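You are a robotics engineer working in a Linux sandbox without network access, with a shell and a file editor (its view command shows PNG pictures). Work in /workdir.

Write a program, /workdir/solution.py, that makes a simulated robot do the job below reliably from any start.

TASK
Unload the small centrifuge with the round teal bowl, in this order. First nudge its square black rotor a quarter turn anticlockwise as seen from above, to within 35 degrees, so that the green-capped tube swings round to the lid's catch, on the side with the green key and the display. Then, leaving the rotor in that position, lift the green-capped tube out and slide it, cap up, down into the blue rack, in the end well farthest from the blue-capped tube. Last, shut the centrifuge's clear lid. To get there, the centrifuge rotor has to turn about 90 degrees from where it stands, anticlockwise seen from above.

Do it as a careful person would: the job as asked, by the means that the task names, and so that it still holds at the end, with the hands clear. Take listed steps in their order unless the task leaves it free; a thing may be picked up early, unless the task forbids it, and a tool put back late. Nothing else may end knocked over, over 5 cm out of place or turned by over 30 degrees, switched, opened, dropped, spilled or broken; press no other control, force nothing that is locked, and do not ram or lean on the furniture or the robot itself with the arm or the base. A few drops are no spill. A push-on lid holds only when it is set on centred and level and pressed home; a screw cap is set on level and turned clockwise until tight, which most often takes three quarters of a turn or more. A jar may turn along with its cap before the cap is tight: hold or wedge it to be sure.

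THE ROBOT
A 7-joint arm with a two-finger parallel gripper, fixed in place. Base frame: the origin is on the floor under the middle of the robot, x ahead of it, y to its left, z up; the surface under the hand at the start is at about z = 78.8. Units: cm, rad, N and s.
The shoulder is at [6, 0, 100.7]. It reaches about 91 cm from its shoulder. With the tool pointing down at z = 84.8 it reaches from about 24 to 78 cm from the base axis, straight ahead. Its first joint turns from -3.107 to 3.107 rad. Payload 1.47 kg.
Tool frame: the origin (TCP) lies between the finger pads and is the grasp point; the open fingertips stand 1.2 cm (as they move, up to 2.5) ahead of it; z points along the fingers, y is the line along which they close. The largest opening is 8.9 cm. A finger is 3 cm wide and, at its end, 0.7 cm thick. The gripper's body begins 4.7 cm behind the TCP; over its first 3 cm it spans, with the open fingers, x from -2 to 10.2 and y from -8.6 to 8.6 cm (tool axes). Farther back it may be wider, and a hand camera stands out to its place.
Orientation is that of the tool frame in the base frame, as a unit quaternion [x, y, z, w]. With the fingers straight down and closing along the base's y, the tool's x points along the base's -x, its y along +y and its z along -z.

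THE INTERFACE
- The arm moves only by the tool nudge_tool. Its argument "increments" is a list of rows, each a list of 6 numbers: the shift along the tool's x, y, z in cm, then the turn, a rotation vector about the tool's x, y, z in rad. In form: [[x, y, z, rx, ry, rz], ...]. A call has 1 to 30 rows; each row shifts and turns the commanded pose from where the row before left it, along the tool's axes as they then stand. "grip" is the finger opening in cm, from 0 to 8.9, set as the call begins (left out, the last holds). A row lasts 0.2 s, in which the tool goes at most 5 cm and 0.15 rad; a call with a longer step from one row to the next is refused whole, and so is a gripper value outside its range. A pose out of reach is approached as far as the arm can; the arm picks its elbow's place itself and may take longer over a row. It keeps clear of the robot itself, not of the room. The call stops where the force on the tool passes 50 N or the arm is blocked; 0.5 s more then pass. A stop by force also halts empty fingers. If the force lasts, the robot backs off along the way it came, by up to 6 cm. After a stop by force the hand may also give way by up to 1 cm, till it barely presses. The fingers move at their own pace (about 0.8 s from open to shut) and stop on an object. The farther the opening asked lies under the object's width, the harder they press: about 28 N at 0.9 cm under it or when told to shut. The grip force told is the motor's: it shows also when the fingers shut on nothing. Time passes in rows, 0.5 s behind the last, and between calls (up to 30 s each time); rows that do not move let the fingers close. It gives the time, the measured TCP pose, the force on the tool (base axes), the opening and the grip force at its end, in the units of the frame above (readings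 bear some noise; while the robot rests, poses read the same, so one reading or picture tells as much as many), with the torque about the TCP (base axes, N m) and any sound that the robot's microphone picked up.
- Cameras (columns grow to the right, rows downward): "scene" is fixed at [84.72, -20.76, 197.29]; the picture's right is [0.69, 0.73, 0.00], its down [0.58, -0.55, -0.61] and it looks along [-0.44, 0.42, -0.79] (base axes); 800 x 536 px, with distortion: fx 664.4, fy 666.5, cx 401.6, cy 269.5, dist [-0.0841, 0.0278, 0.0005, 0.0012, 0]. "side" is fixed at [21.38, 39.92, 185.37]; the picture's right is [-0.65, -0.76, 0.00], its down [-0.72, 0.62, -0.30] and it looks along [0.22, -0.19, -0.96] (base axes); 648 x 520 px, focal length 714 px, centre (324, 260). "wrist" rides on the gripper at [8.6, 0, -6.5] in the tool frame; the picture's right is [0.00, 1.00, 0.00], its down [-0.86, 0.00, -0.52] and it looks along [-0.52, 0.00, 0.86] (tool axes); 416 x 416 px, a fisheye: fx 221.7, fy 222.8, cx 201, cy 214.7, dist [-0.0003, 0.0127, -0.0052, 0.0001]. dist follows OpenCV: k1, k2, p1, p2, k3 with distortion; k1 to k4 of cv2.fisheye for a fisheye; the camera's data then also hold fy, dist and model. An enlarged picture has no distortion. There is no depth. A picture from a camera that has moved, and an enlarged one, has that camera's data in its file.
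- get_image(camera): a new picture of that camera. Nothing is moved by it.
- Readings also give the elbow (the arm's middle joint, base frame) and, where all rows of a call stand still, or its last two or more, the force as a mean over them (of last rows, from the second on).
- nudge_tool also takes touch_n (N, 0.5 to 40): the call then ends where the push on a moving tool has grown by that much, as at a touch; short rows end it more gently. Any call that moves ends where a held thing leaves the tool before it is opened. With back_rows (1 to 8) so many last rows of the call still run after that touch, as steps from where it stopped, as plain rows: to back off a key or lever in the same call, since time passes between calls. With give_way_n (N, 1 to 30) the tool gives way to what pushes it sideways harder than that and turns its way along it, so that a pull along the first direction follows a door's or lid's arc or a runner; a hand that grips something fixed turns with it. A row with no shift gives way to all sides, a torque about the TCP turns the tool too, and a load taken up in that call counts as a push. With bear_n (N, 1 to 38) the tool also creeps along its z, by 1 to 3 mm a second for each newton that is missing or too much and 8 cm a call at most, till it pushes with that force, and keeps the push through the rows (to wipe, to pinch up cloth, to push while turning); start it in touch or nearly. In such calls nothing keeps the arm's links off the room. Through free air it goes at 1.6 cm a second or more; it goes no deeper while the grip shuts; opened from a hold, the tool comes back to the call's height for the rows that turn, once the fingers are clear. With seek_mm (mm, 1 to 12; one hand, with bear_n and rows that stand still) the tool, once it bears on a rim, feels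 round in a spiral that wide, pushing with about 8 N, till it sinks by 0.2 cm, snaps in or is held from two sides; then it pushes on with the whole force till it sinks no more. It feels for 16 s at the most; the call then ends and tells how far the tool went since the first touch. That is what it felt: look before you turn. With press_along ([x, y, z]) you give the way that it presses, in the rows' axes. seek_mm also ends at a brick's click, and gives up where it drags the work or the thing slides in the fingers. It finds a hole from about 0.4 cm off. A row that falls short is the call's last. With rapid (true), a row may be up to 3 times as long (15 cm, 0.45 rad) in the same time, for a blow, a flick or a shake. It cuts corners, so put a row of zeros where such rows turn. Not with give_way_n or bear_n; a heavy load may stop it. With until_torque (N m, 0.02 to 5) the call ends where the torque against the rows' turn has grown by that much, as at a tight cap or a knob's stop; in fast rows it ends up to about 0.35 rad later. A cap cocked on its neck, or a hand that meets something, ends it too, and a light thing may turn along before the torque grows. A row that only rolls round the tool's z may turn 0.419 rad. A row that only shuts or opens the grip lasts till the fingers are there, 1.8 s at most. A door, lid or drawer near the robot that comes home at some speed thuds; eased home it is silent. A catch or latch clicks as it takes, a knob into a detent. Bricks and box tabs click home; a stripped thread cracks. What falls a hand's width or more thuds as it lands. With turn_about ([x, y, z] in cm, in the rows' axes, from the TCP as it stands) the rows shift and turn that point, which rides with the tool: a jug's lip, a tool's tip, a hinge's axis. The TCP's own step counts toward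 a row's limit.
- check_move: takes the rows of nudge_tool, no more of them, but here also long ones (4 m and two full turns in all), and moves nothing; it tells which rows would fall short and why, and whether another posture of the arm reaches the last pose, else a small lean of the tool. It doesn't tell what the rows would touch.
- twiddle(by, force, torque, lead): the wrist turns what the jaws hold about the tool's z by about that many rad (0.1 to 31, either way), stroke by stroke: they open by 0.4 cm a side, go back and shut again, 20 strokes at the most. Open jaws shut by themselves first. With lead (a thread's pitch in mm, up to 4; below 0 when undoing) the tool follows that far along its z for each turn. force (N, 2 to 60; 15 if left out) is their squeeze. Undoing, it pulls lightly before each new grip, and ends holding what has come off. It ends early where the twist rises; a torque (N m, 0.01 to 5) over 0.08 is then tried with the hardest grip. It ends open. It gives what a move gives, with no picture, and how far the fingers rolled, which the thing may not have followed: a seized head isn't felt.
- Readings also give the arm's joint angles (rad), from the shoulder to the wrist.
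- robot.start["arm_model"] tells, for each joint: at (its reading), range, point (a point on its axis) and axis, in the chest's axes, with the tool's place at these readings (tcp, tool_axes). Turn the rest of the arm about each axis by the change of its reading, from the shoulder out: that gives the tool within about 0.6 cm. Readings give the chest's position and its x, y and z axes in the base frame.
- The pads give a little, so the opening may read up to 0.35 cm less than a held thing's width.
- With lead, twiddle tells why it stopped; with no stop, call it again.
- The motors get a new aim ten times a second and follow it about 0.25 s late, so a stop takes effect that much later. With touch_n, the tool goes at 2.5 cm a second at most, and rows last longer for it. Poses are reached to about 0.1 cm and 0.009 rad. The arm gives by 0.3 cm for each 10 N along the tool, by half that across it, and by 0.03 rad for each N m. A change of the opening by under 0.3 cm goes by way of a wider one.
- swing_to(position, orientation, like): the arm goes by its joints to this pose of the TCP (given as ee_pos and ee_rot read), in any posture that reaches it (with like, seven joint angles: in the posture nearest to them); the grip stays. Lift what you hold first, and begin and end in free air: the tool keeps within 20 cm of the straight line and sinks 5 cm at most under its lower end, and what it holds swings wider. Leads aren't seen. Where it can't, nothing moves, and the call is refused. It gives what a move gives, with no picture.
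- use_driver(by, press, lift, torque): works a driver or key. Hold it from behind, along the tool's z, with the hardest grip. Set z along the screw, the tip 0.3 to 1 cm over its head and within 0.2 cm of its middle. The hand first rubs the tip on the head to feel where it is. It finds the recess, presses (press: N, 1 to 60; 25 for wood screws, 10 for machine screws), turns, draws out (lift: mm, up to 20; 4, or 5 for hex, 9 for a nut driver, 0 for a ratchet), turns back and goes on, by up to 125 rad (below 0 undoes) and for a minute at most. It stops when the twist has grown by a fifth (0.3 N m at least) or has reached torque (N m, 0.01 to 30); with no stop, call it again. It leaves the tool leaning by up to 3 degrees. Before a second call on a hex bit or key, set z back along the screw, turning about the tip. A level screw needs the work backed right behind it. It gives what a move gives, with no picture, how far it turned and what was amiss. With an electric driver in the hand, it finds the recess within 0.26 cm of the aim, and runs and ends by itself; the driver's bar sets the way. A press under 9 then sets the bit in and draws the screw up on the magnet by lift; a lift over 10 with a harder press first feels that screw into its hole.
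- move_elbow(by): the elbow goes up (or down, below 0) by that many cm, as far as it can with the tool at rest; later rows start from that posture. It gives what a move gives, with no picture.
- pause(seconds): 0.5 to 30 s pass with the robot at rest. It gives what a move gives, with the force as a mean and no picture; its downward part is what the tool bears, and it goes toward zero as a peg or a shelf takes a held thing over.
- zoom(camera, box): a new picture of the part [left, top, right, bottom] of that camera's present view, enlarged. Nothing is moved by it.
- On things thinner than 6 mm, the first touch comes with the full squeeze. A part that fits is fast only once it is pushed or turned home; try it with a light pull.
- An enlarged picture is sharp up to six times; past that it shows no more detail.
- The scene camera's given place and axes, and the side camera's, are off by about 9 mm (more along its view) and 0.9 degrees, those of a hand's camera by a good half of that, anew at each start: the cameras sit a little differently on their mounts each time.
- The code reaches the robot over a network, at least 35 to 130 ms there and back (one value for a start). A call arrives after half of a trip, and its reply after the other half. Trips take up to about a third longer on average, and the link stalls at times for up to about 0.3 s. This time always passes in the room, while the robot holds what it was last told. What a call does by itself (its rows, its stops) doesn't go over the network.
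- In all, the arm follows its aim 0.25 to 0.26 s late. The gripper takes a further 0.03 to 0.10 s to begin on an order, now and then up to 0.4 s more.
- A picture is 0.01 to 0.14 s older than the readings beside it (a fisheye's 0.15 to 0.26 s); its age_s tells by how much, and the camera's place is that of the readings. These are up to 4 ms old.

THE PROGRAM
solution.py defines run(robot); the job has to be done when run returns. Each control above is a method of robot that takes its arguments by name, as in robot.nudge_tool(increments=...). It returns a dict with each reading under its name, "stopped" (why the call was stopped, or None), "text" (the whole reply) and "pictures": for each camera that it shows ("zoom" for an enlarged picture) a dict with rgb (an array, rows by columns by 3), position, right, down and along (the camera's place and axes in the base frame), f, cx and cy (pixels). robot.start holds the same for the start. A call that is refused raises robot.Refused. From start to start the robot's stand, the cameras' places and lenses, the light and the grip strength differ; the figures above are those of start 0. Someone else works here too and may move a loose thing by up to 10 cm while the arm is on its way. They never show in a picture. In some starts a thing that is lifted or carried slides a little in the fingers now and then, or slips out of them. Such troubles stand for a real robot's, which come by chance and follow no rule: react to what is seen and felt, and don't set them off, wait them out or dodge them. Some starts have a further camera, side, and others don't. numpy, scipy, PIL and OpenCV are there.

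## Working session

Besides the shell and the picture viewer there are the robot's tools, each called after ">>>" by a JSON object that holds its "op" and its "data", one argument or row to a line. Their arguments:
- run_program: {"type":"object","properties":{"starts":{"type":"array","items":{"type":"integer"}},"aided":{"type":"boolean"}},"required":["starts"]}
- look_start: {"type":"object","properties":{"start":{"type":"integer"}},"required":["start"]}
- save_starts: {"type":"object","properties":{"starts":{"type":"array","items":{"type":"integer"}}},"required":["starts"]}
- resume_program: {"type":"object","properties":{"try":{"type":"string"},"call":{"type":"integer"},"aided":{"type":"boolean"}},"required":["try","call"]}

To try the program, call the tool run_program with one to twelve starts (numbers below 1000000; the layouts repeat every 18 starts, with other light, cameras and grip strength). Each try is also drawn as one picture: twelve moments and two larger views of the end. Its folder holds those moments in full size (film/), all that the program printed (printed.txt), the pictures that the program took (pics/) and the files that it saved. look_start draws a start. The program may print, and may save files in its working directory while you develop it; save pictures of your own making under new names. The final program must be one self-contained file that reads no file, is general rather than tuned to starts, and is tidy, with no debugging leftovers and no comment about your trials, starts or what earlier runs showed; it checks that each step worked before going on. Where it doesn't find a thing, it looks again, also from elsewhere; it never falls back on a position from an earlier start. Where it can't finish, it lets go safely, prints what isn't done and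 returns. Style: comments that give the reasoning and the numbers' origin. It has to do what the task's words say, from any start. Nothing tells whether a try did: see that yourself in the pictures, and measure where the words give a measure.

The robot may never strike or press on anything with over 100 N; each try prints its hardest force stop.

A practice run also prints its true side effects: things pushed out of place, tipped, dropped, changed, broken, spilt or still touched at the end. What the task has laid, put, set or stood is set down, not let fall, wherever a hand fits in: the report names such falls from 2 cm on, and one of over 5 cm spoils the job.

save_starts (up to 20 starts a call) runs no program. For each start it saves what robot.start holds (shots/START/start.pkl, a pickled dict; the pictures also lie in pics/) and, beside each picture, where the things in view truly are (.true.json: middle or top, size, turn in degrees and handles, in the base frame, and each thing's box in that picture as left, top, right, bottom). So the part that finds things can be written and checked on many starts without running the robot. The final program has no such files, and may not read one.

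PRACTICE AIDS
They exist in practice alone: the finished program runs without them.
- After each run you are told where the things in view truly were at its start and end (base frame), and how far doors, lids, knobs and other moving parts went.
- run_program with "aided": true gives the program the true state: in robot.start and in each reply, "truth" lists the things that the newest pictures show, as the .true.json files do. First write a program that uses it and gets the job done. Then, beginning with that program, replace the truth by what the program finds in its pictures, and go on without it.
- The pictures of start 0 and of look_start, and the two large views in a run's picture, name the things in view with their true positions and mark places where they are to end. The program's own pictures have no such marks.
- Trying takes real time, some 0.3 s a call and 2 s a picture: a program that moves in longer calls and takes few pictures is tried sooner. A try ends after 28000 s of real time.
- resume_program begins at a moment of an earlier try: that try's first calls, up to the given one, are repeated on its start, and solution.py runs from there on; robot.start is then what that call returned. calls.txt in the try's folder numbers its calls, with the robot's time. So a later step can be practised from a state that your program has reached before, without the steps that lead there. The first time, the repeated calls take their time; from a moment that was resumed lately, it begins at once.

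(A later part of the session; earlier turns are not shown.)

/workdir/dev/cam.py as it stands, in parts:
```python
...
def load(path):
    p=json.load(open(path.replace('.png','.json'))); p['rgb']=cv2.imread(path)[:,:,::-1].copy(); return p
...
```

```bash
cd /workdir; ls; ls dev runs; cat dev/p1_vision.py
```

```text
dev
pics
runs
shots
solution.py
start0
dev:
cam.py
collect.py
colors.py
mont.py
motion.py
p1_vision.py
p2_tube.py
t1.py
t2.py
t3.py
t4.py
t5.py
t6.py

runs:
002_start0
003_start8
004_start0
005_start0
008_start1
008_start2
008_start3
008_start4
008_start5
008_start6
009_start0
"""Unload the mini centrifuge: turn the rotor, move the green-capped tube to the rack, shut the lid.

The fixed cameras tell roughly where things are. Everything that is touched is then measured
with the wrist camera, whose mounting error is fitted from the same measurements.
Units are cm, rad and N; places are in the base frame unless a comment says otherwise.
"""
from collections import namedtuple

import cv2
import numpy as np
from scipy.optimize import least_squares
from scipy.spatial.transform import Rotation

deg = np.radians
UP = np.array([0.0, 0.0, 1.0])

# From the robot's description.
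BENCH = 78.8
SHOULDER = np.array([6.0, 0.0, 100.7])
CAMERA_OUT = 8.6        # the wrist camera's distance from the tool's axis
TIP = 2.5               # nearly shut fingers end this far ahead of the TCP

# Sizes of the things, measured in enlarged pictures and by touch.
ROTOR_TOP = 8.85        # over the bench
ROTOR_WELL_ORBIT = 2.97
ROTOR_WELL_R = 0.88
RIM_OVER_ROTOR = 3.1
RIM_INNER_R, RIM_OUTER_R = 6.2, 6.7
CAP_OVER_ROTOR = 2.22   # the top of a seated tube's cap
HINGE_BACK, HINGE_OVER_ROTOR = 7.3, 4.15
TAB_REACH = 14.5        # from the hinge to the middle of the lid's tab
RACK_TOP = 3.2          # over the bench
RACK_PITCH = 2.6
RACK_WELL_R = 0.85
RACK_WELL_DEPTH = 2.8
CAP_R, CAP_LENGTH = 0.95, 1.2
TUBE_R, FOOT_R = 0.78, 0.75
TUBE_LENGTH = 5.8       # from the top of the cap to the foot

# Hue bands (degrees) after white balance: the bowl shows 195, the rack 213, the caps 226 and 135.
TEAL, RACK_BLUE, CAP_BLUE, GREEN = (184, 204), (205, 220), (220, 240), (105, 162)


class Trouble(Exception):
    """A step didn't work and can't be mended where it was noticed."""


# ---------------------------------------------------------------- geometry

def polar(radius, angle, z=0.0):
    return np.array([radius * np.cos(angle), radius * np.sin(angle), z])


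def bearing(vector):
    return np.arctan2(vector[1], vector[0])


def wrap(angle):
    return (angle + np.pi) % (2 * np.pi) - np.pi


def unit(vector):
    return vector / np.linalg.norm(vector, axis=-1, keepdims=True)


def level_distance(a, b):
    return np.linalg.norm((a - b)[:2])


def at_height(point, z):
    return np.array([point[0], point[1], z])


def turn(rotation_vector):
    return Rotation.from_rotvec(rotation_vector).as_matrix()


def pointing_down(heading):
    """Tool axes with the fingers down and the camera's side (the tool's x) towards heading."""
    x = polar(1, heading)
    return np.column_stack([x, np.cross(-UP, x), -UP])


# ---------------------------------------------------------------- pictures

def white_gain(rgb):
    """The colour cast of a whole picture: the room is mostly grey, so its median tint."""
    pixels = rgb.reshape(-1, 3)[::7].astype(np.float32)
    pixels = pixels[(pixels.mean(1) > 50) & (pixels.max(1) < 245)]
    if len(pixels) < 100:
        return np.ones(3, np.float32)
    return np.median(pixels / pixels.mean(1, keepdims=True), axis=0)


def hsv(rgb):
    flat = cv2.cvtColor(np.float32(rgb).reshape(-1, 1, 3), cv2.COLOR_RGB2HSV)
    return np.moveaxis(flat.reshape(rgb.shape), -1, 0)


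def painted(rgb, band, least_saturation=0.27):
    hue, saturation, value = hsv(rgb)
    return (hue > band[0]) & (hue < band[1]) & (saturation > least_saturation) & (value > 0.07)


def brightness(rgb):
    """Logarithmic, so that a black well in the dark rotor stands out as much as one in the rack."""
    return np.log(rgb.mean(-1) + 0.05)


def blobs(mask, least=1):
    """The pixel lists (column, row) of a mask's connected parts, largest first."""
    count, labels, stats, _ = cv2.connectedComponentsWithStats(mask.astype(np.uint8))
    order = sorted(range(1, count), key=lambda i: -stats[i, cv2.CC_STAT_AREA])
    return [np.argwhere(labels == i)[:, ::-1].astype(np.float32)
            for i in order if stats[i, cv2.CC_STAT_AREA] >= least]


class View:
    """A white-balanced picture with its lens and the pose of its camera."""

    def __init__(self, picture, gain, origin=None, axes=None):
        self.rgb = np.float32(picture["rgb"] / gain / 255)
        self.origin = np.array(picture["position"], float) if origin is None else origin
        self.axes = np.array([picture[k] for k in ("right", "down", "along")], float) if axes is None else axes
        self.focal = np.array([picture["f"], picture.get("fy", picture["f"])])
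        self.middle = np.array([picture["cx"], picture["cy"]])
        self.fisheye = picture.get("model") == "fisheye"
        self.dist = np.array(picture.get("dist", np.zeros(5)), float)

    def project(self, points):
        x, y, z = np.moveaxis((points - self.origin) @ self.axes.T, -1, 0)
        if self.fisheye:
            off_axis = np.hypot(x, y) + 1e-9
            angle = np.arctan2(off_axis, z)
            scale = angle * np.polyval([*self.dist[::-1], 1], angle ** 2) / off_axis
            u, v = x * scale, y * scale
        else:
            k1, k2, p1, p2, k3 = self.dist
            u, v = x / np.maximum(z, 1e-3), y / np.maximum(z, 1e-3)
            r2 = u * u + v * v
            scale = np.polyval([k3, k2, k1, 1], r2)
            u, v = (u * scale + 2 * p1 * u * v + p2 * (r2 + 2 * u * u),
                    v * scale + 2 * p2 * u * v + p1 * (r2 + 2 * v * v))
        return np.stack([u, v], -1) * self.focal + self.middle

    def rays(self, pixels):
        flat = ((np.asarray(pixels, float) - self.middle) / self.focal).reshape(-1, 1, 2)
        undistort = cv2.fisheye.undistortPoints if self.fisheye else cv2.undistortPoints
        flat = undistort(flat, np.eye(3), self.dist).reshape(-1, 2)
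        rays = unit(np.column_stack([flat, np.ones(len(flat))]) @ self.axes)
        return rays.reshape(*np.shape(pixels)[:-1], 3)

    def on_level(self, pixels, z):
        rays = self.rays(pixels)
        return self.origin + rays * (z - self.origin[2]) / np.minimum(rays[..., 2:], -1e-3)

    def pixels_per_cm(self, point):
        return self.focal[0] / np.linalg.norm(point - self.origin)

    def sample(self, points):
        """The colours at a grid of points; black outside the picture."""
        pixels = np.float32(np.clip(self.project(points), -1e4, 1e4))
        return cv2.remap(self.rgb, pixels[..., 0], pixels[..., 1], cv2.INTER_LINEAR)

    def patch(self, centre, half, scale, plane=np.eye(3)):
        """Resamples a square of the plane through centre (level, unless axes are given)."""
        steps = np.arange(-round(half * scale), round(half * scale) + 1) / scale
        points = centre + steps[None, :, None] * plane[:, 0] + steps[:, None, None] * plane[:, 1]
        return self.sample(points), points


def find_circles(view, guess, radius, reach, least, feature=brightness, plane=np.eye(3)):
    """Finds the circles within reach of guess across which feature rises outwards.

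    Gives (score, centre) pairs, best first. The score is about the share of the outline that
    shows such an edge: gradients are capped, so a numeral or a glint counts no more than a faint edge.
    """
    scale = min(view.pixels_per_cm(guess) * 1.3, 30.0)
    size = int(np.ceil(radius * scale)) + 3
    rgb, points = view.patch(guess, reach + (size + 1) / scale, scale, plane)
    gy, gx = np.gradient(cv2.GaussianBlur(np.float32(feature(rgb)), (0, 0), 1.0))
    cap = np.hypot(np.hypot(gx, gy), 0.06)
    y, x = np.mgrid[-size:size + 1, -size:size + 1].astype(np.float32)
    r = np.hypot(x, y) + 1e-6
    ring = np.exp(-0.5 * (r - radius * scale) ** 2)
    ring /= ring.sum()
    score = sum(cv2.matchTemplate(np.float32(g / cap), np.float32(ring * d / r), cv2.TM_CCORR)
                for g, d in ((gx, x), (gy, y)))
    peaks = (score > least) & (score >= cv2.dilate(score, np.ones((size, size), np.uint8)))
    circles = []
    for row, column in np.argwhere(peaks[1:-1, 1:-1]) + 1:
        centre = points[row + size, column + size].copy()
        # A parabola through each pair of neighbours places the peak between the pixels.
        for axis, (a, b, c) in enumerate((score[row, column - 1:column + 2], score[row - 1:row + 2, column])):
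            centre += plane[:, axis] * (c - a) / max(4 * b - 2 * a - 2 * c, 1e-9) / scale
        circles.append((float(score[row, column]), centre))
    return sorted(circles, key=lambda circle: -circle[0])


# ---------------------------------------------------------------- finding things

def spot(view, band, z, area, near=None):
    """The middles of patches of one colour that are within the arm's reach and of about this area.

    The outline's area is taken square to the line of sight: for compact things it then changes
    by less than a factor of two with the direction they are seen from.
    """
    mask = cv2.morphologyEx(painted(view.rgb, band).astype(np.uint8), cv2.MORPH_CLOSE, np.ones((3, 3)))
    found = []
    for pixels in blobs(mask, 30):
        hull = cv2.convexHull(pixels)
        moments = cv2.moments(hull)
        if moments["m00"] < 1:
            continue
        middle = view.on_level(np.array([moments["m10"], moments["m01"]]) / moments["m00"], z)
        ratio = moments["m00"] / view.pixels_per_cm(middle) ** 2 / area
        if 0.45 < ratio < 2.0 and 25 < level_distance(middle, SHOULDER) < 75:
            found.append((abs(np.log(ratio)) + (0 if near is None else level_distance(middle, near) / 20), middle))
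    return [middle for _, middle in sorted(found, key=lambda item: item[0])]


def spot_bowl(view, near=None):
    return spot(view, TEAL, BENCH + 9, 165, near)


def spot_rack(view, near=None):
    return spot(view, RACK_BLUE, BENCH + 2, 58, near)


def find_rim(view, guess, reach):
    """The centre of the bowl's rim, whose top is lighter than all that shows inside it.

    Several heights are tried, because the camera's own height may be off by a centimetre.
    """
    circles = [circle for lift in np.arange(-1.5, 1.6, 0.5)
               for circle in find_circles(view, guess + lift * UP, RIM_INNER_R, reach, 0.3)]
    ring = np.array([[polar((RIM_INNER_R + RIM_OUTER_R) / 2, a) for a in deg(np.arange(0, 360, 5))]])
    for _, centre in sorted(circles, key=lambda circle: -circle[0]):
        if painted(view.sample(centre + ring), TEAL, 0.15).mean() > 0.5:
            return centre
    return None


def find_front(view, rim):
    """The direction of the catch: a white block, 2 cm wide, that shows just inside the rim."""
    angles = deg(np.arange(360))
    ring = rim + np.array([[polar(r, a, -0.15) for a in angles] for r in (5.8, 5.9, 6.0)])
    whiteness = view.sample(ring).min(-1).mean(0)
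    white = whiteness > (np.median(whiteness) + whiteness.max()) / 2
    share = sum(np.roll(white, k) for k in range(-11, 12))
    best = angles[share.argmax()]
    if share.max() < 10 or whiteness.max() < 1.8 * np.median(whiteness):
        return None
    offsets = wrap(angles - best)
    return best + offsets[white & (abs(offsets) < deg(16))].mean()


def find_rotor_wells(view, hub):
    """The rotor's empty wells: their centres, and their places in the rotor's own frame."""
    centres = [centre for _, centre in find_circles(view, hub, ROTOR_WELL_R, ROTOR_WELL_ORBIT + 1, 0.7)
               if abs(level_distance(centre, hub) - ROTOR_WELL_ORBIT) < 1][:4]
    quarters = [round((bearing(centre - hub) - bearing(centres[0] - hub)) / (np.pi / 2)) for centre in centres]
    return np.array(centres), np.array([polar(ROTOR_WELL_ORBIT, k * np.pi / 2) for k in quarters])


def find_cap(view, guess, reach, band=GREEN):
    """The middle of the largest patch of a cap's colour and size near guess, at guess's height."""
    scale = 12
    rgb, points = view.patch(guess, reach + 1.5, scale)
    for pixels in blobs(painted(rgb, band, 0.35), 1.2 * scale ** 2):
        middle = points[0, 0] + np.append(pixels.mean(0) / scale, 0)
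        if len(pixels) < 8 * scale ** 2 and level_distance(middle, guess) < reach:
            return middle
    return None


def outline_rack(view, guess):
    """From the rack's blue outline: its end well and the direction from there to the blue cap."""
    scale = 8
    rgb, points = view.patch(guess, 18, scale)
    mask = painted(rgb, (RACK_BLUE[0], CAP_BLUE[1]), 0.4).astype(np.uint8)
    for pixels in blobs(cv2.morphologyEx(mask, cv2.MORPH_CLOSE, np.ones((5, 5))), 25 * scale ** 2):
        middle, (width, height), angle = cv2.minAreaRect(pixels / scale)
        if not (9 < max(width, height) < 16 and 4 < min(width, height) < 8.5):
            continue
        middle = points[0, 0] + np.append(middle, 0)
        cap = find_cap(view, middle + 2.4 * UP, 6.5, CAP_BLUE)
        if cap is None:
            continue
        along = polar(1, deg(angle + (0 if width > height else 90)))
        along *= np.sign(along @ (cap - middle))
        return middle - 1.5 * RACK_PITCH * along, bearing(along)
    return None


def find_rack_wells(view, end_well, direction):
    """The rack's empty wells: their centres, and their places along the row from the end well."""
    row = polar(1, direction)
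    centres, places = [], []
    for _, centre in find_circles(view, end_well + RACK_PITCH * row, RACK_WELL_R, RACK_PITCH + 1.2, 0.75):
        k = round((centre - end_well) @ row / RACK_PITCH)
        if 0 <= k <= 2 and level_distance(centre, end_well + k * RACK_PITCH * row) < 1.1:
            centres.append(centre)
            places.append([k * RACK_PITCH, 0, 0])
    return np.array(centres), np.array(places)


def fit_pattern(centres, places):
    """Lays a pattern of wells on their measured centres: its origin, its turn and the worst misfit."""
    seen, known = (points[:, 0] + 1j * points[:, 1] for points in (centres, places))
    angle = np.angle(np.vdot(known - known.mean(), seen - seen.mean()))
    origins = seen - known * np.exp(1j * angle)
    origin = origins.mean()
    return np.array([origin.real, origin.imag, centres[0, 2]]), angle, abs(origins - origin).max()


class WristMount:
    """Where the wrist camera sits on the tool: as stated, plus an error that is fitted."""

    # A good half of the fixed cameras' 9 mm and 0.9 degrees.
    SPREAD = np.array([0.5] * 3 + [deg(0.5)] * 3)

    def __init__(self, picture, position, rotation):
        stated = View(picture, 1.0)
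        self.offset = rotation.T @ (stated.origin - position)
        self.axes = stated.axes @ rotation
        self.error = np.zeros(6)

    def pose(self, position, rotation, error=None):
        error = self.error if error is None else error
        return position + rotation @ (self.offset + error[:3]), self.axes @ turn(error[3:]) @ rotation.T

    def fit(self, sightings, hub, height_spread):
        """Finds the error with which all sightings show the rotor's wells round one hub.

        A sighting holds the tool's pose, the rays to the wells in the camera's axes and the
        wells' places. Gives the hub and the worst misfit.
        """
        def misfits(unknowns):
            out = []
            for position, rotation, rays, places in sightings:
                origin, axes = self.pose(position, rotation, unknowns[:6])
                rays = rays @ axes
                centres = origin + rays * (unknowns[8] - origin[2]) / rays[:, 2:]
                angle = fit_pattern(centres, places)[1]
                out.append((centres - unknowns[6:] - places @ turn(angle * UP).T)[:, :2].ravel())
            return np.concatenate(out)

        def residuals(unknowns):
            # A well's centre is found to about 0.015 cm.
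            return np.concatenate([misfits(unknowns) / 0.015, unknowns[:6] / self.SPREAD,
                                   [(unknowns[8] - hub[2]) / height_spread]])

        best = least_squares(residuals, np.concatenate([self.error, hub]), x_scale=[*self.SPREAD, 1, 1, 1]).x
        self.error = best[:6]
        return best[6:], abs(misfits(best)).max()
```

```bash
cd /workdir; cat dev/p2_tube.py; cat dev/motion.py; cat dev/collect.py
```

```text
# ---------------------------------------------------------------- the held tube

def greenness(rgb):
    return 2 * np.log((rgb[..., 1] + 0.05) / (rgb[..., ::2].mean(-1) + 0.05))


def lack_of_red(rgb):
    """The frosted foot stands out from the blue rack mostly in the red channel."""
    return -np.log(rgb[..., 0] + 0.1)


# Arcs of the cap that the wrist camera sees between the pads: how far under the cap's top, the
# radius, the angles from the camera's side, and a feature with the sign of its change outwards.
Arc = namedtuple("Arc", "depth radius angles feature sign")
CAP_ARCS = (Arc(0.0, 0.65, (-180, 170), brightness, -1),        # the raised ring on top, inside
            Arc(0.0, 0.755, (-180, 170), brightness, 1),        # and outside
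            Arc(0.05, 0.91, (135, 225), greenness, -1),         # the top's far edge
            Arc(1.23, CAP_R, (-55, 55), greenness, -1))         # the lower edge

# A tube between the pads, in the tool frame: the middles of its cap's top and of its foot.
Hold = namedtuple("Hold", "top foot")


def cap_scores(view, poses, width):
    """How clearly the cap's arcs show for each pose (x, y, z of its top, lean about y)."""
    sin, cos = np.sin(poses[:, 3:]), np.cos(poses[:, 3:])
    total = 0
    for arc in CAP_ARCS:
        angles = deg(np.linspace(*arc.angles, 30))
        sides = []
        for radius in (arc.radius - width, arc.radius + width):
            x, y = radius * np.cos(angles), radius * np.sin(angles)
            points = np.stack([x * cos + arc.depth * sin, y + 0 * sin, arc.depth * cos - x * sin], -1)
            sides.append(arc.feature(view.sample(poses[:, None, :3] + points)))
        total = total + np.tanh(arc.sign * (sides[1] - sides[0]) / 0.4).mean(1)
    return total / len(CAP_ARCS)


def find_hold(view):
    """How the tube lies in the fingers, from its cap, or None. The view is in the tool frame."""
    depths = np.arange(-1.5, 4.5, 0.05)
    strip = painted(view.sample(np.array([[[0, y, z] for y in (-0.3, 0, 0.3)] for z in depths])), GREEN, 0.22)
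    if strip.all(1).sum() < 20:
        return None
    # The green stretch gives the line of sight to the cap's middle. For each lean, ever finer
    # grids run along that line and across it; the clearest result is refined in its lean too.
    middle = np.array([0, 0, np.median(depths[strip.all(1)])])
    sight = unit(middle - view.origin)
    moves = np.array([[*sight * 6, 0], [*np.cross(sight, [0, 1, 0]), 0], [0, 1, 0, 0], [0, 0, 0, 1]])

    def refine(poses, counts, steps):
        grid = np.stack(np.meshgrid(*[np.arange(-n, n + 1) for n in counts]), -1).reshape(-1, 4) @ moves
        for step in steps:
            tried = poses[:, None] + step * grid
            scores = cap_scores(view, tried.reshape(-1, 4), max(step, 0.03)).reshape(len(poses), -1)
            poses = tried[np.arange(len(poses)), scores.argmax(1)]
        return poses, scores.max(1)

    poses = np.array([[*(middle - CAP_LENGTH / 2 * turn([0, lean, 0])[:, 2]), lean] for lean in deg(np.arange(-39, 40, 3))])
    poses, _ = refine(poses, (3, 7, 1, 0), [0.05])
    poses, scores = refine(poses, (1, 1, 1, 0), [0.03, 0.03, 0.015, 0.015])
    poses, scores = refine(poses[[scores.argmax()]], (2, 2, 1, 3), [0.015, 0.008, 0.008, 0.004])
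    if scores[0] < 0.25:
        return None
    return Hold(poses[0, :3], poses[0, :3] + TUBE_LENGTH * turn([0, poses[0, 3], 0])[:, 2])


def refine_foot(view, hold):
    """Measures the foot itself. This needs the rack behind it: on the steel bench it hardly shows."""
    axis = unit(hold.foot - hold.top)
    plane = turn([0, np.arctan2(axis[0], axis[2]), 0])
    # Only the half of the foot's edge that faces the camera shows, so 0.5 is a full score.
    circles = find_circles(view, hold.foot - 0.05 * axis, FOOT_R, 0.6, 0.3, lack_of_red, plane)
    return Hold(hold.top, circles[0][1] + 0.05 * axis) if circles else hold
import numpy as np, cv2, pickle
from scipy.spatial.transform import Rotation as Rot

def down(yaw):
    """tool pointing down; tool x points along heading `yaw` (rad)"""
    x=np.array([np.cos(yaw),np.sin(yaw),0]); z=np.array([0,0,-1.]); return np.column_stack([x,np.cross(z,x),z])
class Arm:
    def __init__(s,robot):
        s.r=robot; s.last=robot.start; s.n=0
    @property
    def p(s): return np.array(s.last['ee_pos'],float)
    @property
    def R(s): return Rot.from_quat(s.last['ee_rot']).as_matrix()
    def rows(s,poses,step=4.0,turn=0.13):
        p,R=s.p,s.R; out=[]
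        for q,Q in poses:
            q=np.array(q,float)
            rv=Rot.from_matrix(R.T@Q).as_rotvec()
            n=max(1,int(np.ceil(max(np.linalg.norm(q-p)/step,np.linalg.norm(rv)/turn))))
            d=(q-p)/n; dR=Rot.from_rotvec(rv/n).as_matrix()
            for i in range(n):
                out.append([*map(float,R.T@d),*map(float,rv/n)]); R=R@dR
            p=q
        return out
    def go(s,poses,step=4.0,turn=0.13,**kw):
        rows=s.rows(poses,step,turn)
        for i in range(0,len(rows),30):
            s.last=s.r.nudge_tool(increments=rows[i:i+30],**kw)
            if s.last['stopped']: print('STOPPED',s.last['stopped']); break
        return s.last
    def show(s,tag=''):
        l=s.last; print(tag,l['clock'],l['ee_pos'],np.round(l['ee_rot'],3),'F',l['ft_force'],'T',l['ft_torque'],'gap',l['finger_gap'],l['gripper_force'],'q',l['joint angles'],list(l['pictures']))
    def save(s,name,rep):
        pickle.dump(rep,open(name+'.pkl','wb'))
def thing(rep,name):
    for t in rep['truth']:
        if t['name']==name: return t
def pol(r,ang,z=0): return np.array([r*np.cos(ang),r*np.sin(ang),z])
def run(robot):
    a=Arm(robot); rad=np.radians; log=[]; K={}
    def upd(rep):
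        for t in rep['truth']:
            if t['name']=='centrifuge rotor': k,v='c',t['pivot']
            elif t['name']=='blue rack fourth well': k,v='w',t['top']
            else: continue
            v=np.array([*v[:2],0.])
            if k in K and np.linalg.norm(K[k]-v)>0.3: print('MOVED',k,K[k],v,rep.get('clock'))
            K[k]=v
    def look(tag,P,half,cam='wrist'):
        a.last=robot.pause(seconds=0.5)
        rep=robot.get_image(camera=cam); pic=rep['pictures'][cam]; upd(rep)
        u,v=project(pic,P); h=half*pic['f']/np.linalg.norm(P-pic['position'])
        z=robot.zoom(camera=cam,box=[int(u-h),int(v-h),int(u+h),int(v+h)])
        log.append(dict(tag=tag,full=pic,zoom=z['pictures']['zoom'],truth=rep['truth'],p=a.p,R=a.R,gap=a.last['finger_gap'])); a.save('log',log)
    upd(robot.start); F=rad(225)
    R=down(F-rad(90))
    a.go([(K['c']+[0,0,118]-R[:,0]*8.6+np.random.randn(3)*[1,1,0],R)],grip=0); look('c1',K['c']+[0,0,90],10)
    R=down(F-rad(20))
    a.go([(K['c']+pol(3,F,112),R),(K['c']+pol(3,F,102),R)]); look('c2',K['c']+[0,0,90],8.5)
    R=down(F-rad(110))
    a.go([(K['c']+pol(3,F,99),R)]); look('c3',K['c']+[0,0,90],8.5)
    a.go([(K['c']+pol(3,F,91),R)]); a.go([(K['c']+pol(3,F,89),R)],step=0.15,touch_n=3); print('rotor touch',a.p[2])
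    a.go([(K['c']+pol(3,F+rad(t),a.p[2]),down(F-rad(110-t))) for t in np.arange(5,91,5)],bear_n=4)
    R=down(F-rad(20))
    a.go([(a.p+[0,0,5],a.R),(K['c']+pol(3,F,99),R)]); look('c4',K['c']+[0,0,90],8.5)
    a.go([(K['c']+pol(3,F,93.5),R)],grip=3.4); look('c5',K['c']+pol(3,F,89),3)
    a.go([(K['c']+pol(3,F,90.5),R)],touch_n=4); look('c6',K['c']+pol(3,F,89),3)
    a.last=robot.nudge_tool(increments=[[0]*6],grip=0); look('h0',a.p+a.R[:,2]*3,3.6)
    a.go([(K['c']+pol(3,F,94.5),R)],step=0.7)
    a.go([(K['c']+pol(3,F,100.5),R)],step=1.5); a.show('lifted'); look('h1',a.p+a.R[:,2]*3,3.6)
    R=down(rad(160))
    a.go([(K['w']+[0,0,100.5]-R[:,0]*3,R),(K['w']+[0,0,95]-R[:,0]*3,R)],step=2.5); a.show('at rack')
    look('r1',K['w']+pol(3.9,rad(135),82),7.5)
    a.go([(K['w']+[0,0,89.7],R)],step=1.5)
    look('r2',K['w']+pol(3,rad(135),82),7)
    look('h2',a.p+a.R[:,2]*3.3,3.8)
    print([ (t['name'],t['centre'],t['tilt']) for t in log[-1]['truth'] if t['name'] in('sample tube','tube cap') and np.linalg.norm(t['centre']-a.p)<7],a.p)
    a.go([(K['w']+[0,0,85],R)],step=0.25,touch_n=10); a.show('in well')
    look('h3',a.p+a.R[:,2]*2,3.8)
    a.last=robot.nudge_tool(increments=[[0]*6],grip=3.4)
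    a.go([(K['w']+[0,0,95],R)]); look('r3',K['w']+pol(3.9,rad(135),82),7.5)
    H=K['c']+pol(-7.3,F,91.8)
    def at(ang,r,off): return H+pol(r*np.cos(rad(ang))-off*np.sin(rad(ang)),F,r*np.sin(rad(ang))+off*np.cos(rad(ang))+2.5)
    R=down(F-rad(90))
    a.go([(K['w']+[0,0,113],R),(K['c']+pol(-6,F,113),R)],grip=0); look('l1',K['c']+pol(-4,F,96),12)
    a.go([(at(106,14.5,1)+[0,0,4],R),(at(106,14.5,1),R)])
    a.go([(at(t,14.5,1),R) for t in np.linspace(106,2,27)],step=1.5); print([l for l in a.last['text'].split('\n') if 'heard' in l])
    a.go([(a.p-[0,0,2.5],R)],step=0.15,touch_n=5); print('lid touch',a.p[2])
    a.go([(K['c']+[0,0,108]-R[:,0]*6,R)]); look('l2',K['c']+[0,0,92],10)
```

View /workdir/start0/pics/000_scene.png

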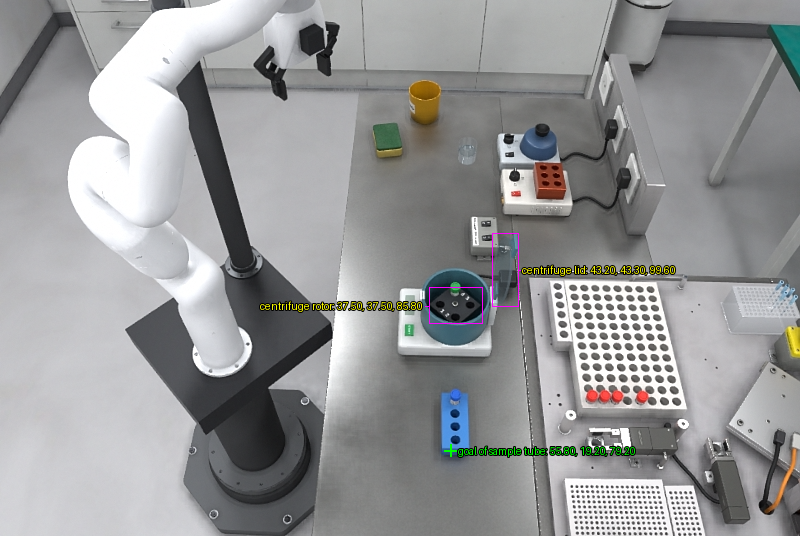

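```bash
cd /workdir; cat dev/t2.py; cat dev/t6.py; cat dev/mont.py; cat solution.py; ls runs/008_start2 runs/008_start2/pics | head -80
```

```text
from p1_vision import *
import pickle,glob,sys,time
np.set_printoptions(precision=2,suppress=True,linewidth=170)
def prep(f,verbose=True):
    L={e['tag']:e for e in pickle.load(open(f,'rb'))}
    T={t['name']:t for t in L['c1']['truth']}; c=np.array(T['centrifuge rotor']['pivot'])
    g=white_gain(L['c1']['full']['rgb']); e=L['c1']; M=WristMount(e['full'],e['p'],e['R'])
    V=lambda tag,k: View(L[tag][k],g,*M.pose(L[tag]['p'],L[tag]['R']))
    S=[]; hub=at_height(c,87.65)+[3,-2,0]
    for tag in ('c1','c2','c3'):
        full,z=V(tag,'full'),V(tag,'zoom')
        r=find_rim(full,hub+UP*RIM_OVER_ROTOR,8)
        cs,pl=find_rotor_wells(z,r-UP*RIM_OVER_ROTOR)
        S.append((L[tag]['p'],L[tag]['R'],unit(cs-z.origin)@z.axes.T,pl))
        hub,mis=M.fit(S,at_height(r,87.65),0.03)
    if verbose: print(f[-14:-8],[len(s[3]) for s in S],hub-c,'mis %.3f'%mis,M.error[:3],np.degrees(M.error[3:]))
    return L,V,M,hub,c
if __name__=='__main__':
  for f in sorted(glob.glob('../runs/008*/log.pkl')):
    L,V,M,hub,c=prep(f)
    o=[]
    for tag in ('c1','c2','c3','c4','l1'):
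        z=V(tag,'zoom'); cs,pl=find_rotor_wells(z,hub); h,a,m=fit_pattern(cs,pl)
        o.append(f'{tag} {len(cs)} {(h-hub)[:2]} {m:.2f} F{np.degrees(find_front(z,hub+UP*RIM_OVER_ROTOR) or 0):.0f}')
    print('   ',*o); o=[]
    for tag in ('r1','r2','r3'):
        full,z=V(tag,'full'),V(tag,'zoom')
        w=outline_rack(full,at_height(c,82)+[12,-12,0]); cs,pl=find_rack_wells(z,*w); h,a,m=fit_pattern(cs,pl)
        sc=np.linalg.norm(cs[0]-cs[1])/np.linalg.norm(pl[0]-pl[1])
        o.append(f'{tag} {len(cs)} {(h-hub)[:2]} {np.degrees(a):.1f} {m:.2f} {sc:.3f}')
    print('   ',*o)
from t2 import *
exec(open('p2_tube.py').read())
fs=sorted(glob.glob('../runs/008*/log.pkl'))
for f in fs:
    L,V,M,hub,c=prep(f,False)
    g=white_gain(L['c1']['full']['rgb']); o=[]
    z0=L['h0']['p'][2]-hub[2]-2.22
    for tag in ('h0','h1','h3','h2'):
        v=View(L[tag]['zoom'],g,*M.pose(np.zeros(3),np.eye(3))); t=time.time()
        h=find_hold(v); 
        o.append(f'{tag} {h.top-[0,0,z0]} {np.degrees((h.foot-h.top)[0]/5.8):.1f}')
    h=refine_foot(v,h)
    p,R=L['h2']['p'],L['h2']['R']
    T=[t for t in L['h2']['truth'] if t['name']=='sample tube' and np.linalg.norm(t['centre']-p)<6][0]
    z=V('r2','zoom'); w=outline_rack(V('r1','full'),at_height(c,82)+[12,-12,0]); cs,pl=find_rack_wells(z,*w); well,a,m=fit_pattern(cs,pl)
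    d=L['h3']['p']+L['h3']['R']@h.foot-well
    print(*o,'\n    foot',h.foot-[0,0,z0+5.8],np.degrees((h.foot-h.top)[:2]/5.8),T['tilt'],round(time.time()-t,2),'foot-well at stop',d,np.hypot(*d[:2]).round(2))
import sys,cv2,numpy as np
def mont(fs,cols,h,out='/tmp/m.png'):
    ims=[cv2.imread(f) if isinstance(f,str) else f for f in fs]
    ims=[cv2.resize(i,(int(i.shape[1]*h/i.shape[0]),h),interpolation=cv2.INTER_AREA if h<i.shape[0] else cv2.INTER_CUBIC) for i in ims]
    rows=[np.hstack(ims[i:i+cols]) for i in range(0,len(ims),cols)]
    w=max(r.shape[1] for r in rows)
    cv2.imwrite(out,np.vstack([np.pad(r,((0,0),(0,w-r.shape[1]),(0,0))) for r in rows]))
if __name__=='__main__': mont(sys.argv[3:],int(sys.argv[1]),int(sys.argv[2]))
import numpy as np, cv2, pickle
from scipy.spatial.transform import Rotation as Rot

def down(yaw):
    """tool pointing down; tool x points along heading `yaw` (rad)"""
    x=np.array([np.cos(yaw),np.sin(yaw),0]); z=np.array([0,0,-1.]); return np.column_stack([x,np.cross(z,x),z])
class Arm:
    def __init__(s,robot):
        s.r=robot; s.last=robot.start; s.n=0
    @property
    def p(s): return np.array(s.last['ee_pos'],float)
    @property
    def R(s): return Rot.from_quat(s.last['ee_rot']).as_matrix()
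    def rows(s,poses,step=4.0,turn=0.13):
        p,R=s.p,s.R; out=[]
        for q,Q in poses:
            q=np.array(q,float)
            rv=Rot.from_matrix(R.T@Q).as_rotvec()
            n=max(1,int(np.ceil(max(np.linalg.norm(q-p)/step,np.linalg.norm(rv)/turn))))
            d=(q-p)/n; dR=Rot.from_rotvec(rv/n).as_matrix()
            for i in range(n):
                out.append([*map(float,R.T@d),*map(float,rv/n)]); R=R@dR
            p=q
        return out
    def go(s,poses,step=4.0,turn=0.13,**kw):
        rows=s.rows(poses,step,turn)
        for i in range(0,len(rows),30):
            s.last=s.r.nudge_tool(increments=rows[i:i+30],**kw)
            if s.last['stopped']: print('STOPPED',s.last['stopped']); break
        return s.last
    def show(s,tag=''):
        l=s.last; print(tag,l['clock'],l['ee_pos'],np.round(l['ee_rot'],3),'F',l['ft_force'],'T',l['ft_torque'],'gap',l['finger_gap'],l['gripper_force'],'q',l['joint angles'],list(l['pictures']))
    def save(s,name,rep):
        pickle.dump(rep,open(name+'.pkl','wb'))
def thing(rep,name):
    for t in rep['truth']:
        if t['name']==name: return t
def run(robot):
    a=Arm(robot); np.set_printoptions(precision=2,suppress=True,linewidth=200)
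    a.go([([55.8,19.2,112],down(np.radians(150))),([55.8,19.2,92],down(np.radians(150)))])
    a.last=robot.nudge_tool(increments=[[0]*6]); p0,R0=a.p,a.R
    for d,n in (([.02,0,0,0,0,0],12),([0,.02,0,0,0,0],12),([0,0,.15,0,0,0],10),([0,0,0,0,.002,0],8)):
        o=[]
        for i in range(n):
            a.last=robot.nudge_tool(increments=[d]); o.append([*(R0.T@(a.p-p0)),*(100*Rot.from_matrix(R0.T@a.R).as_rotvec())])
        print(d); print(np.array(o).T)
runs/008_start2:
calls.txt
film
film.png
log.pkl
pics
printed.txt
solution.py

runs/008_start2/pics:
000_scene.json
000_scene.png
000_side.json
000_side.png
000_wrist.json
000_wrist.png
003_wrist.json
003_wrist.png
004_zoom.json
004_zoom.png
008_wrist.json
008_wrist.png
009_zoom.json
009_zoom.png
013_wrist.json
013_wrist.png
014_zoom.json
014_zoom.png
021_wrist.json
021_wrist.png
022_zoom.json
022_zoom.png
025_wrist.json
025_wrist.png
027_zoom.json
027_zoom.png
030_wrist.json
030_wrist.png
031_zoom.json
031_zoom.png
035_wrist.json
035_wrist.png
036_zoom.json
036_zoom.png
040_wrist.json
040_wrist.png
041_zoom.json
041_zoom.png
045_wrist.json
045_wrist.png
046_zoom.json
046_zoom.png
050_wrist.json
050_wrist.png
051_zoom.json
051_zoom.png
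053_wrist.json
053_wrist.png
054_zoom.json
054_zoom.png
058_wrist.json
058_wrist.png
059_zoom.json
059_zoom.png
063_wrist.json
063_wrist.png
064_zoom.json
064_zoom.png
068_wrist.json
068_wrist.png
069_zoom.json
069_zoom.png
078_wrist.json
078_wrist.png
079_zoom.json
079_zoom.png
```

```bash
cd /workdir; python3 - <<'E'
import pickle,json
s=pickle.load(open('shots/1/start.pkl','rb'))
print(s.keys()); print(s['text'][:1500]); print(s['arm_model'])
print(json.load(open('shots/1/pics/000_scene.true.json')) if False else '')
import glob; print(glob.glob('shots/1/**',recursive=True))
E
```

```text
dict_keys(['stopped', 'text', 'clock', 'ee_pos', 'ee_rot', 'ft_force', 'ft_torque', 'finger_gap', 'gripper_force', 'joint angles', 'elbow', 'chest position', 'chest axes', 'pictures', 'arm_model'])
clock: 0.0
ee_pos: [21.0, 33.04, 127.17]
ee_rot: [0.0, 1.0, 0.0, 0.0]
ft_force: [0.2, 0.2, -0.3]
ft_torque: [-0.01, 0.01, -0.02]
finger_gap: 8.88
gripper_force: 0.0
joint angles: [1.18, -0.148, -0.03, 1.286, -0.005, 2.004, -1.993]
elbow: [6.33, 0.65, 130.46]
chest position: [-0.01, 0.02, 100.71]
chest axes: [[1.0, 0.0, 0.0], [0.0, 1.0, 0.0], [0.0, 0.0, 1.0]]
{'at': [1.17932, -0.14905, -0.0288, 1.28718, -0.00489, 2.00329, -1.99299], 'range': [[-3.05433, 3.05433], [-2.02458, 2.05949], [-3.05433, 3.05433], [-0.05236, 3.15905], [-3.05433, 3.05433], [-1.65806, 3.10669], [-3.05433, 3.05433]], 'point': [[6.0, 0.0, 0.0], [6.0, 0.0, 0.0], [4.34, -4.02, 28.97], [6.46, 0.72, 29.75], [17.9, 26.1, 51.15], [17.9, 26.1, 51.15], [21.01, 33.04, 41.45]], 'axis': [[0.0, 0.0, 1.0], [-0.9243, 0.3816, 0.0], [-0.0567, -0.1373, 0.9889], [-0.913, 0.4078, 0.0043], [0.3719, 0.8282, 0.4193], [-0.9122, 0.4097, -0.0001], [0.0002, 0.0001, -1.0]], 'slides': [False, False, False, False, False, False, False], 'tcp': [21.02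, 33.04, 26.47], 'tool_axes': [[-1.0, 0.0, -0.0002], [0.0, 1.0, 0.0001], [0.0002, 0.0001, -1.0]]}

['shots/1/', 'shots/1/start.pkl', 'shots/1/pics', 'shots/1/pics/000_wrist.true.json', 'shots/1/pics/000_scene.png', 'shots/1/pics/000_side.true.json', 'shots/1/pics/000_wrist.json', 'shots/1/pics/000_scene.json', 'shots/1/pics/000_scene.true.json', 'shots/1/pics/000_wrist.png', 'shots/1/pics/000_side.json', 'shots/1/pics/000_side.png']
```

```bash
cd /workdir; P=runs/008_start2/pics; python3 dev/mont.py 5 380 $P/003_wrist.png $P/004_zoom.png $P/009_zoom.png $P/014_zoom.png $P/022_zoom.png $P/025_wrist.png $P/036_zoom.png $P/041_zoom.png $P/045_wrist.png $P/051_zoom.png $P/054_zoom.png $P/064_zoom.png $P/068_wrist.png $P/069_zoom.png $P/079_zoom.png; cat runs/008_start2/calls.txt | head -100; cat shots/1/pics/000_scene.true.json | head -c 3000
```

```text
1 2.2 s nudge_tool
2 3.4 s pause
3 3.5 s get_image
4 3.6 s zoom
5 6.9 s nudge_tool
6 8.0 s pause
7 8.2 s get_image
8 8.3 s zoom
9 11.6 s nudge_tool
10 12.7 s pause
11 12.8 s get_image
12 12.9 s zoom
13 14.2 s nudge_tool
14 16.4 s nudge_tool
15 20.6 s nudge_tool
16 22.1 s nudge_tool
17 23.2 s pause
18 23.3 s get_image
19 23.5 s zoom
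20 24.5 s nudge_tool
21 25.6 s pause
22 25.8 s get_image
23 25.9 s zoom
24 27.8 s nudge_tool
25 28.9 s pause
26 29.0 s get_image
27 29.2 s zoom
28 30.4 s nudge_tool
29 31.6 s pause
30 31.7 s get_image
31 31.9 s zoom
32 33.7 s nudge_tool
33 35.4 s nudge_tool
34 36.5 s pause
35 36.6 s get_image
36 36.8 s zoom
37 40.4 s nudge_tool
38 41.5 s pause
39 41.7 s get_image
40 41.8 s zoom
41 43.6 s nudge_tool
42 44.7 s pause
43 44.9 s get_image
44 45.0 s zoom
45 46.1 s pause
46 46.3 s get_image
47 46.4 s zoom
48 51.1 s nudge_tool
49 52.2 s pause
50 52.4 s get_image
51 52.5 s zoom
52 53.6 s nudge_tool
53 54.8 s nudge_tool
54 55.9 s pause
55 56.0 s get_image
56 56.2 s zoom
57 59.3 s nudge_tool
58 60.4 s pause
59 60.5 s get_image
60 60.7 s zoom
61 62.3 s nudge_tool
62 68.3 s nudge_tool
63 71.7 s nudge_tool
64 73.4 s nudge_tool
65 74.6 s pause
66 74.7 s get_image
67 74.8 s zoom
{"time_s": 0.0, "things": [{"name": "centrifuge rotor", "centre": [37.5, 44.6, 85.8], "moves": "turns", "axis": [0.0, 0.0, 1.0], "pivot": [37.5, 44.6, 84.8], "now": 45.0, "shut_open": [0.0, 360.0], "box": [415, 310, 463, 339]}, {"name": "sample tube", "centre": [35.4, 46.7, 86.9], "size": [1.6, 1.6, 5.6], "yaw": -45.0, "tilt": 0, "foot_top_z": [84.1, 89.7], "box": [425, 314, 434, 319]}, {"name": "blue rack fourth well", "top": [55.8, 26.2, 79.2], "size": [1.7, 1.7], "yaw": -45.0}, {"name": "centrifuge lid", "centre": [43.2, 50.3, 99.6], "handles": [[44.0, 51.1, 107.0]], "moves": "turns", "axis": [-0.71, 0.71, 0.0], "pivot": [42.6, 49.7, 91.8], "now": 98.8, "shut_open": [0.0, 100.0], "box": [458, 212, 505, 301]}, {"name": "tube cap", "centre": [35.4, 46.7, 89.3], "size": [1.9, 1.9, 1.2], "yaw": -45.0, "tilt": 0, "foot_top_z": [88.7, 89.9], "box": [425, 304, 436, 316]}]}
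```

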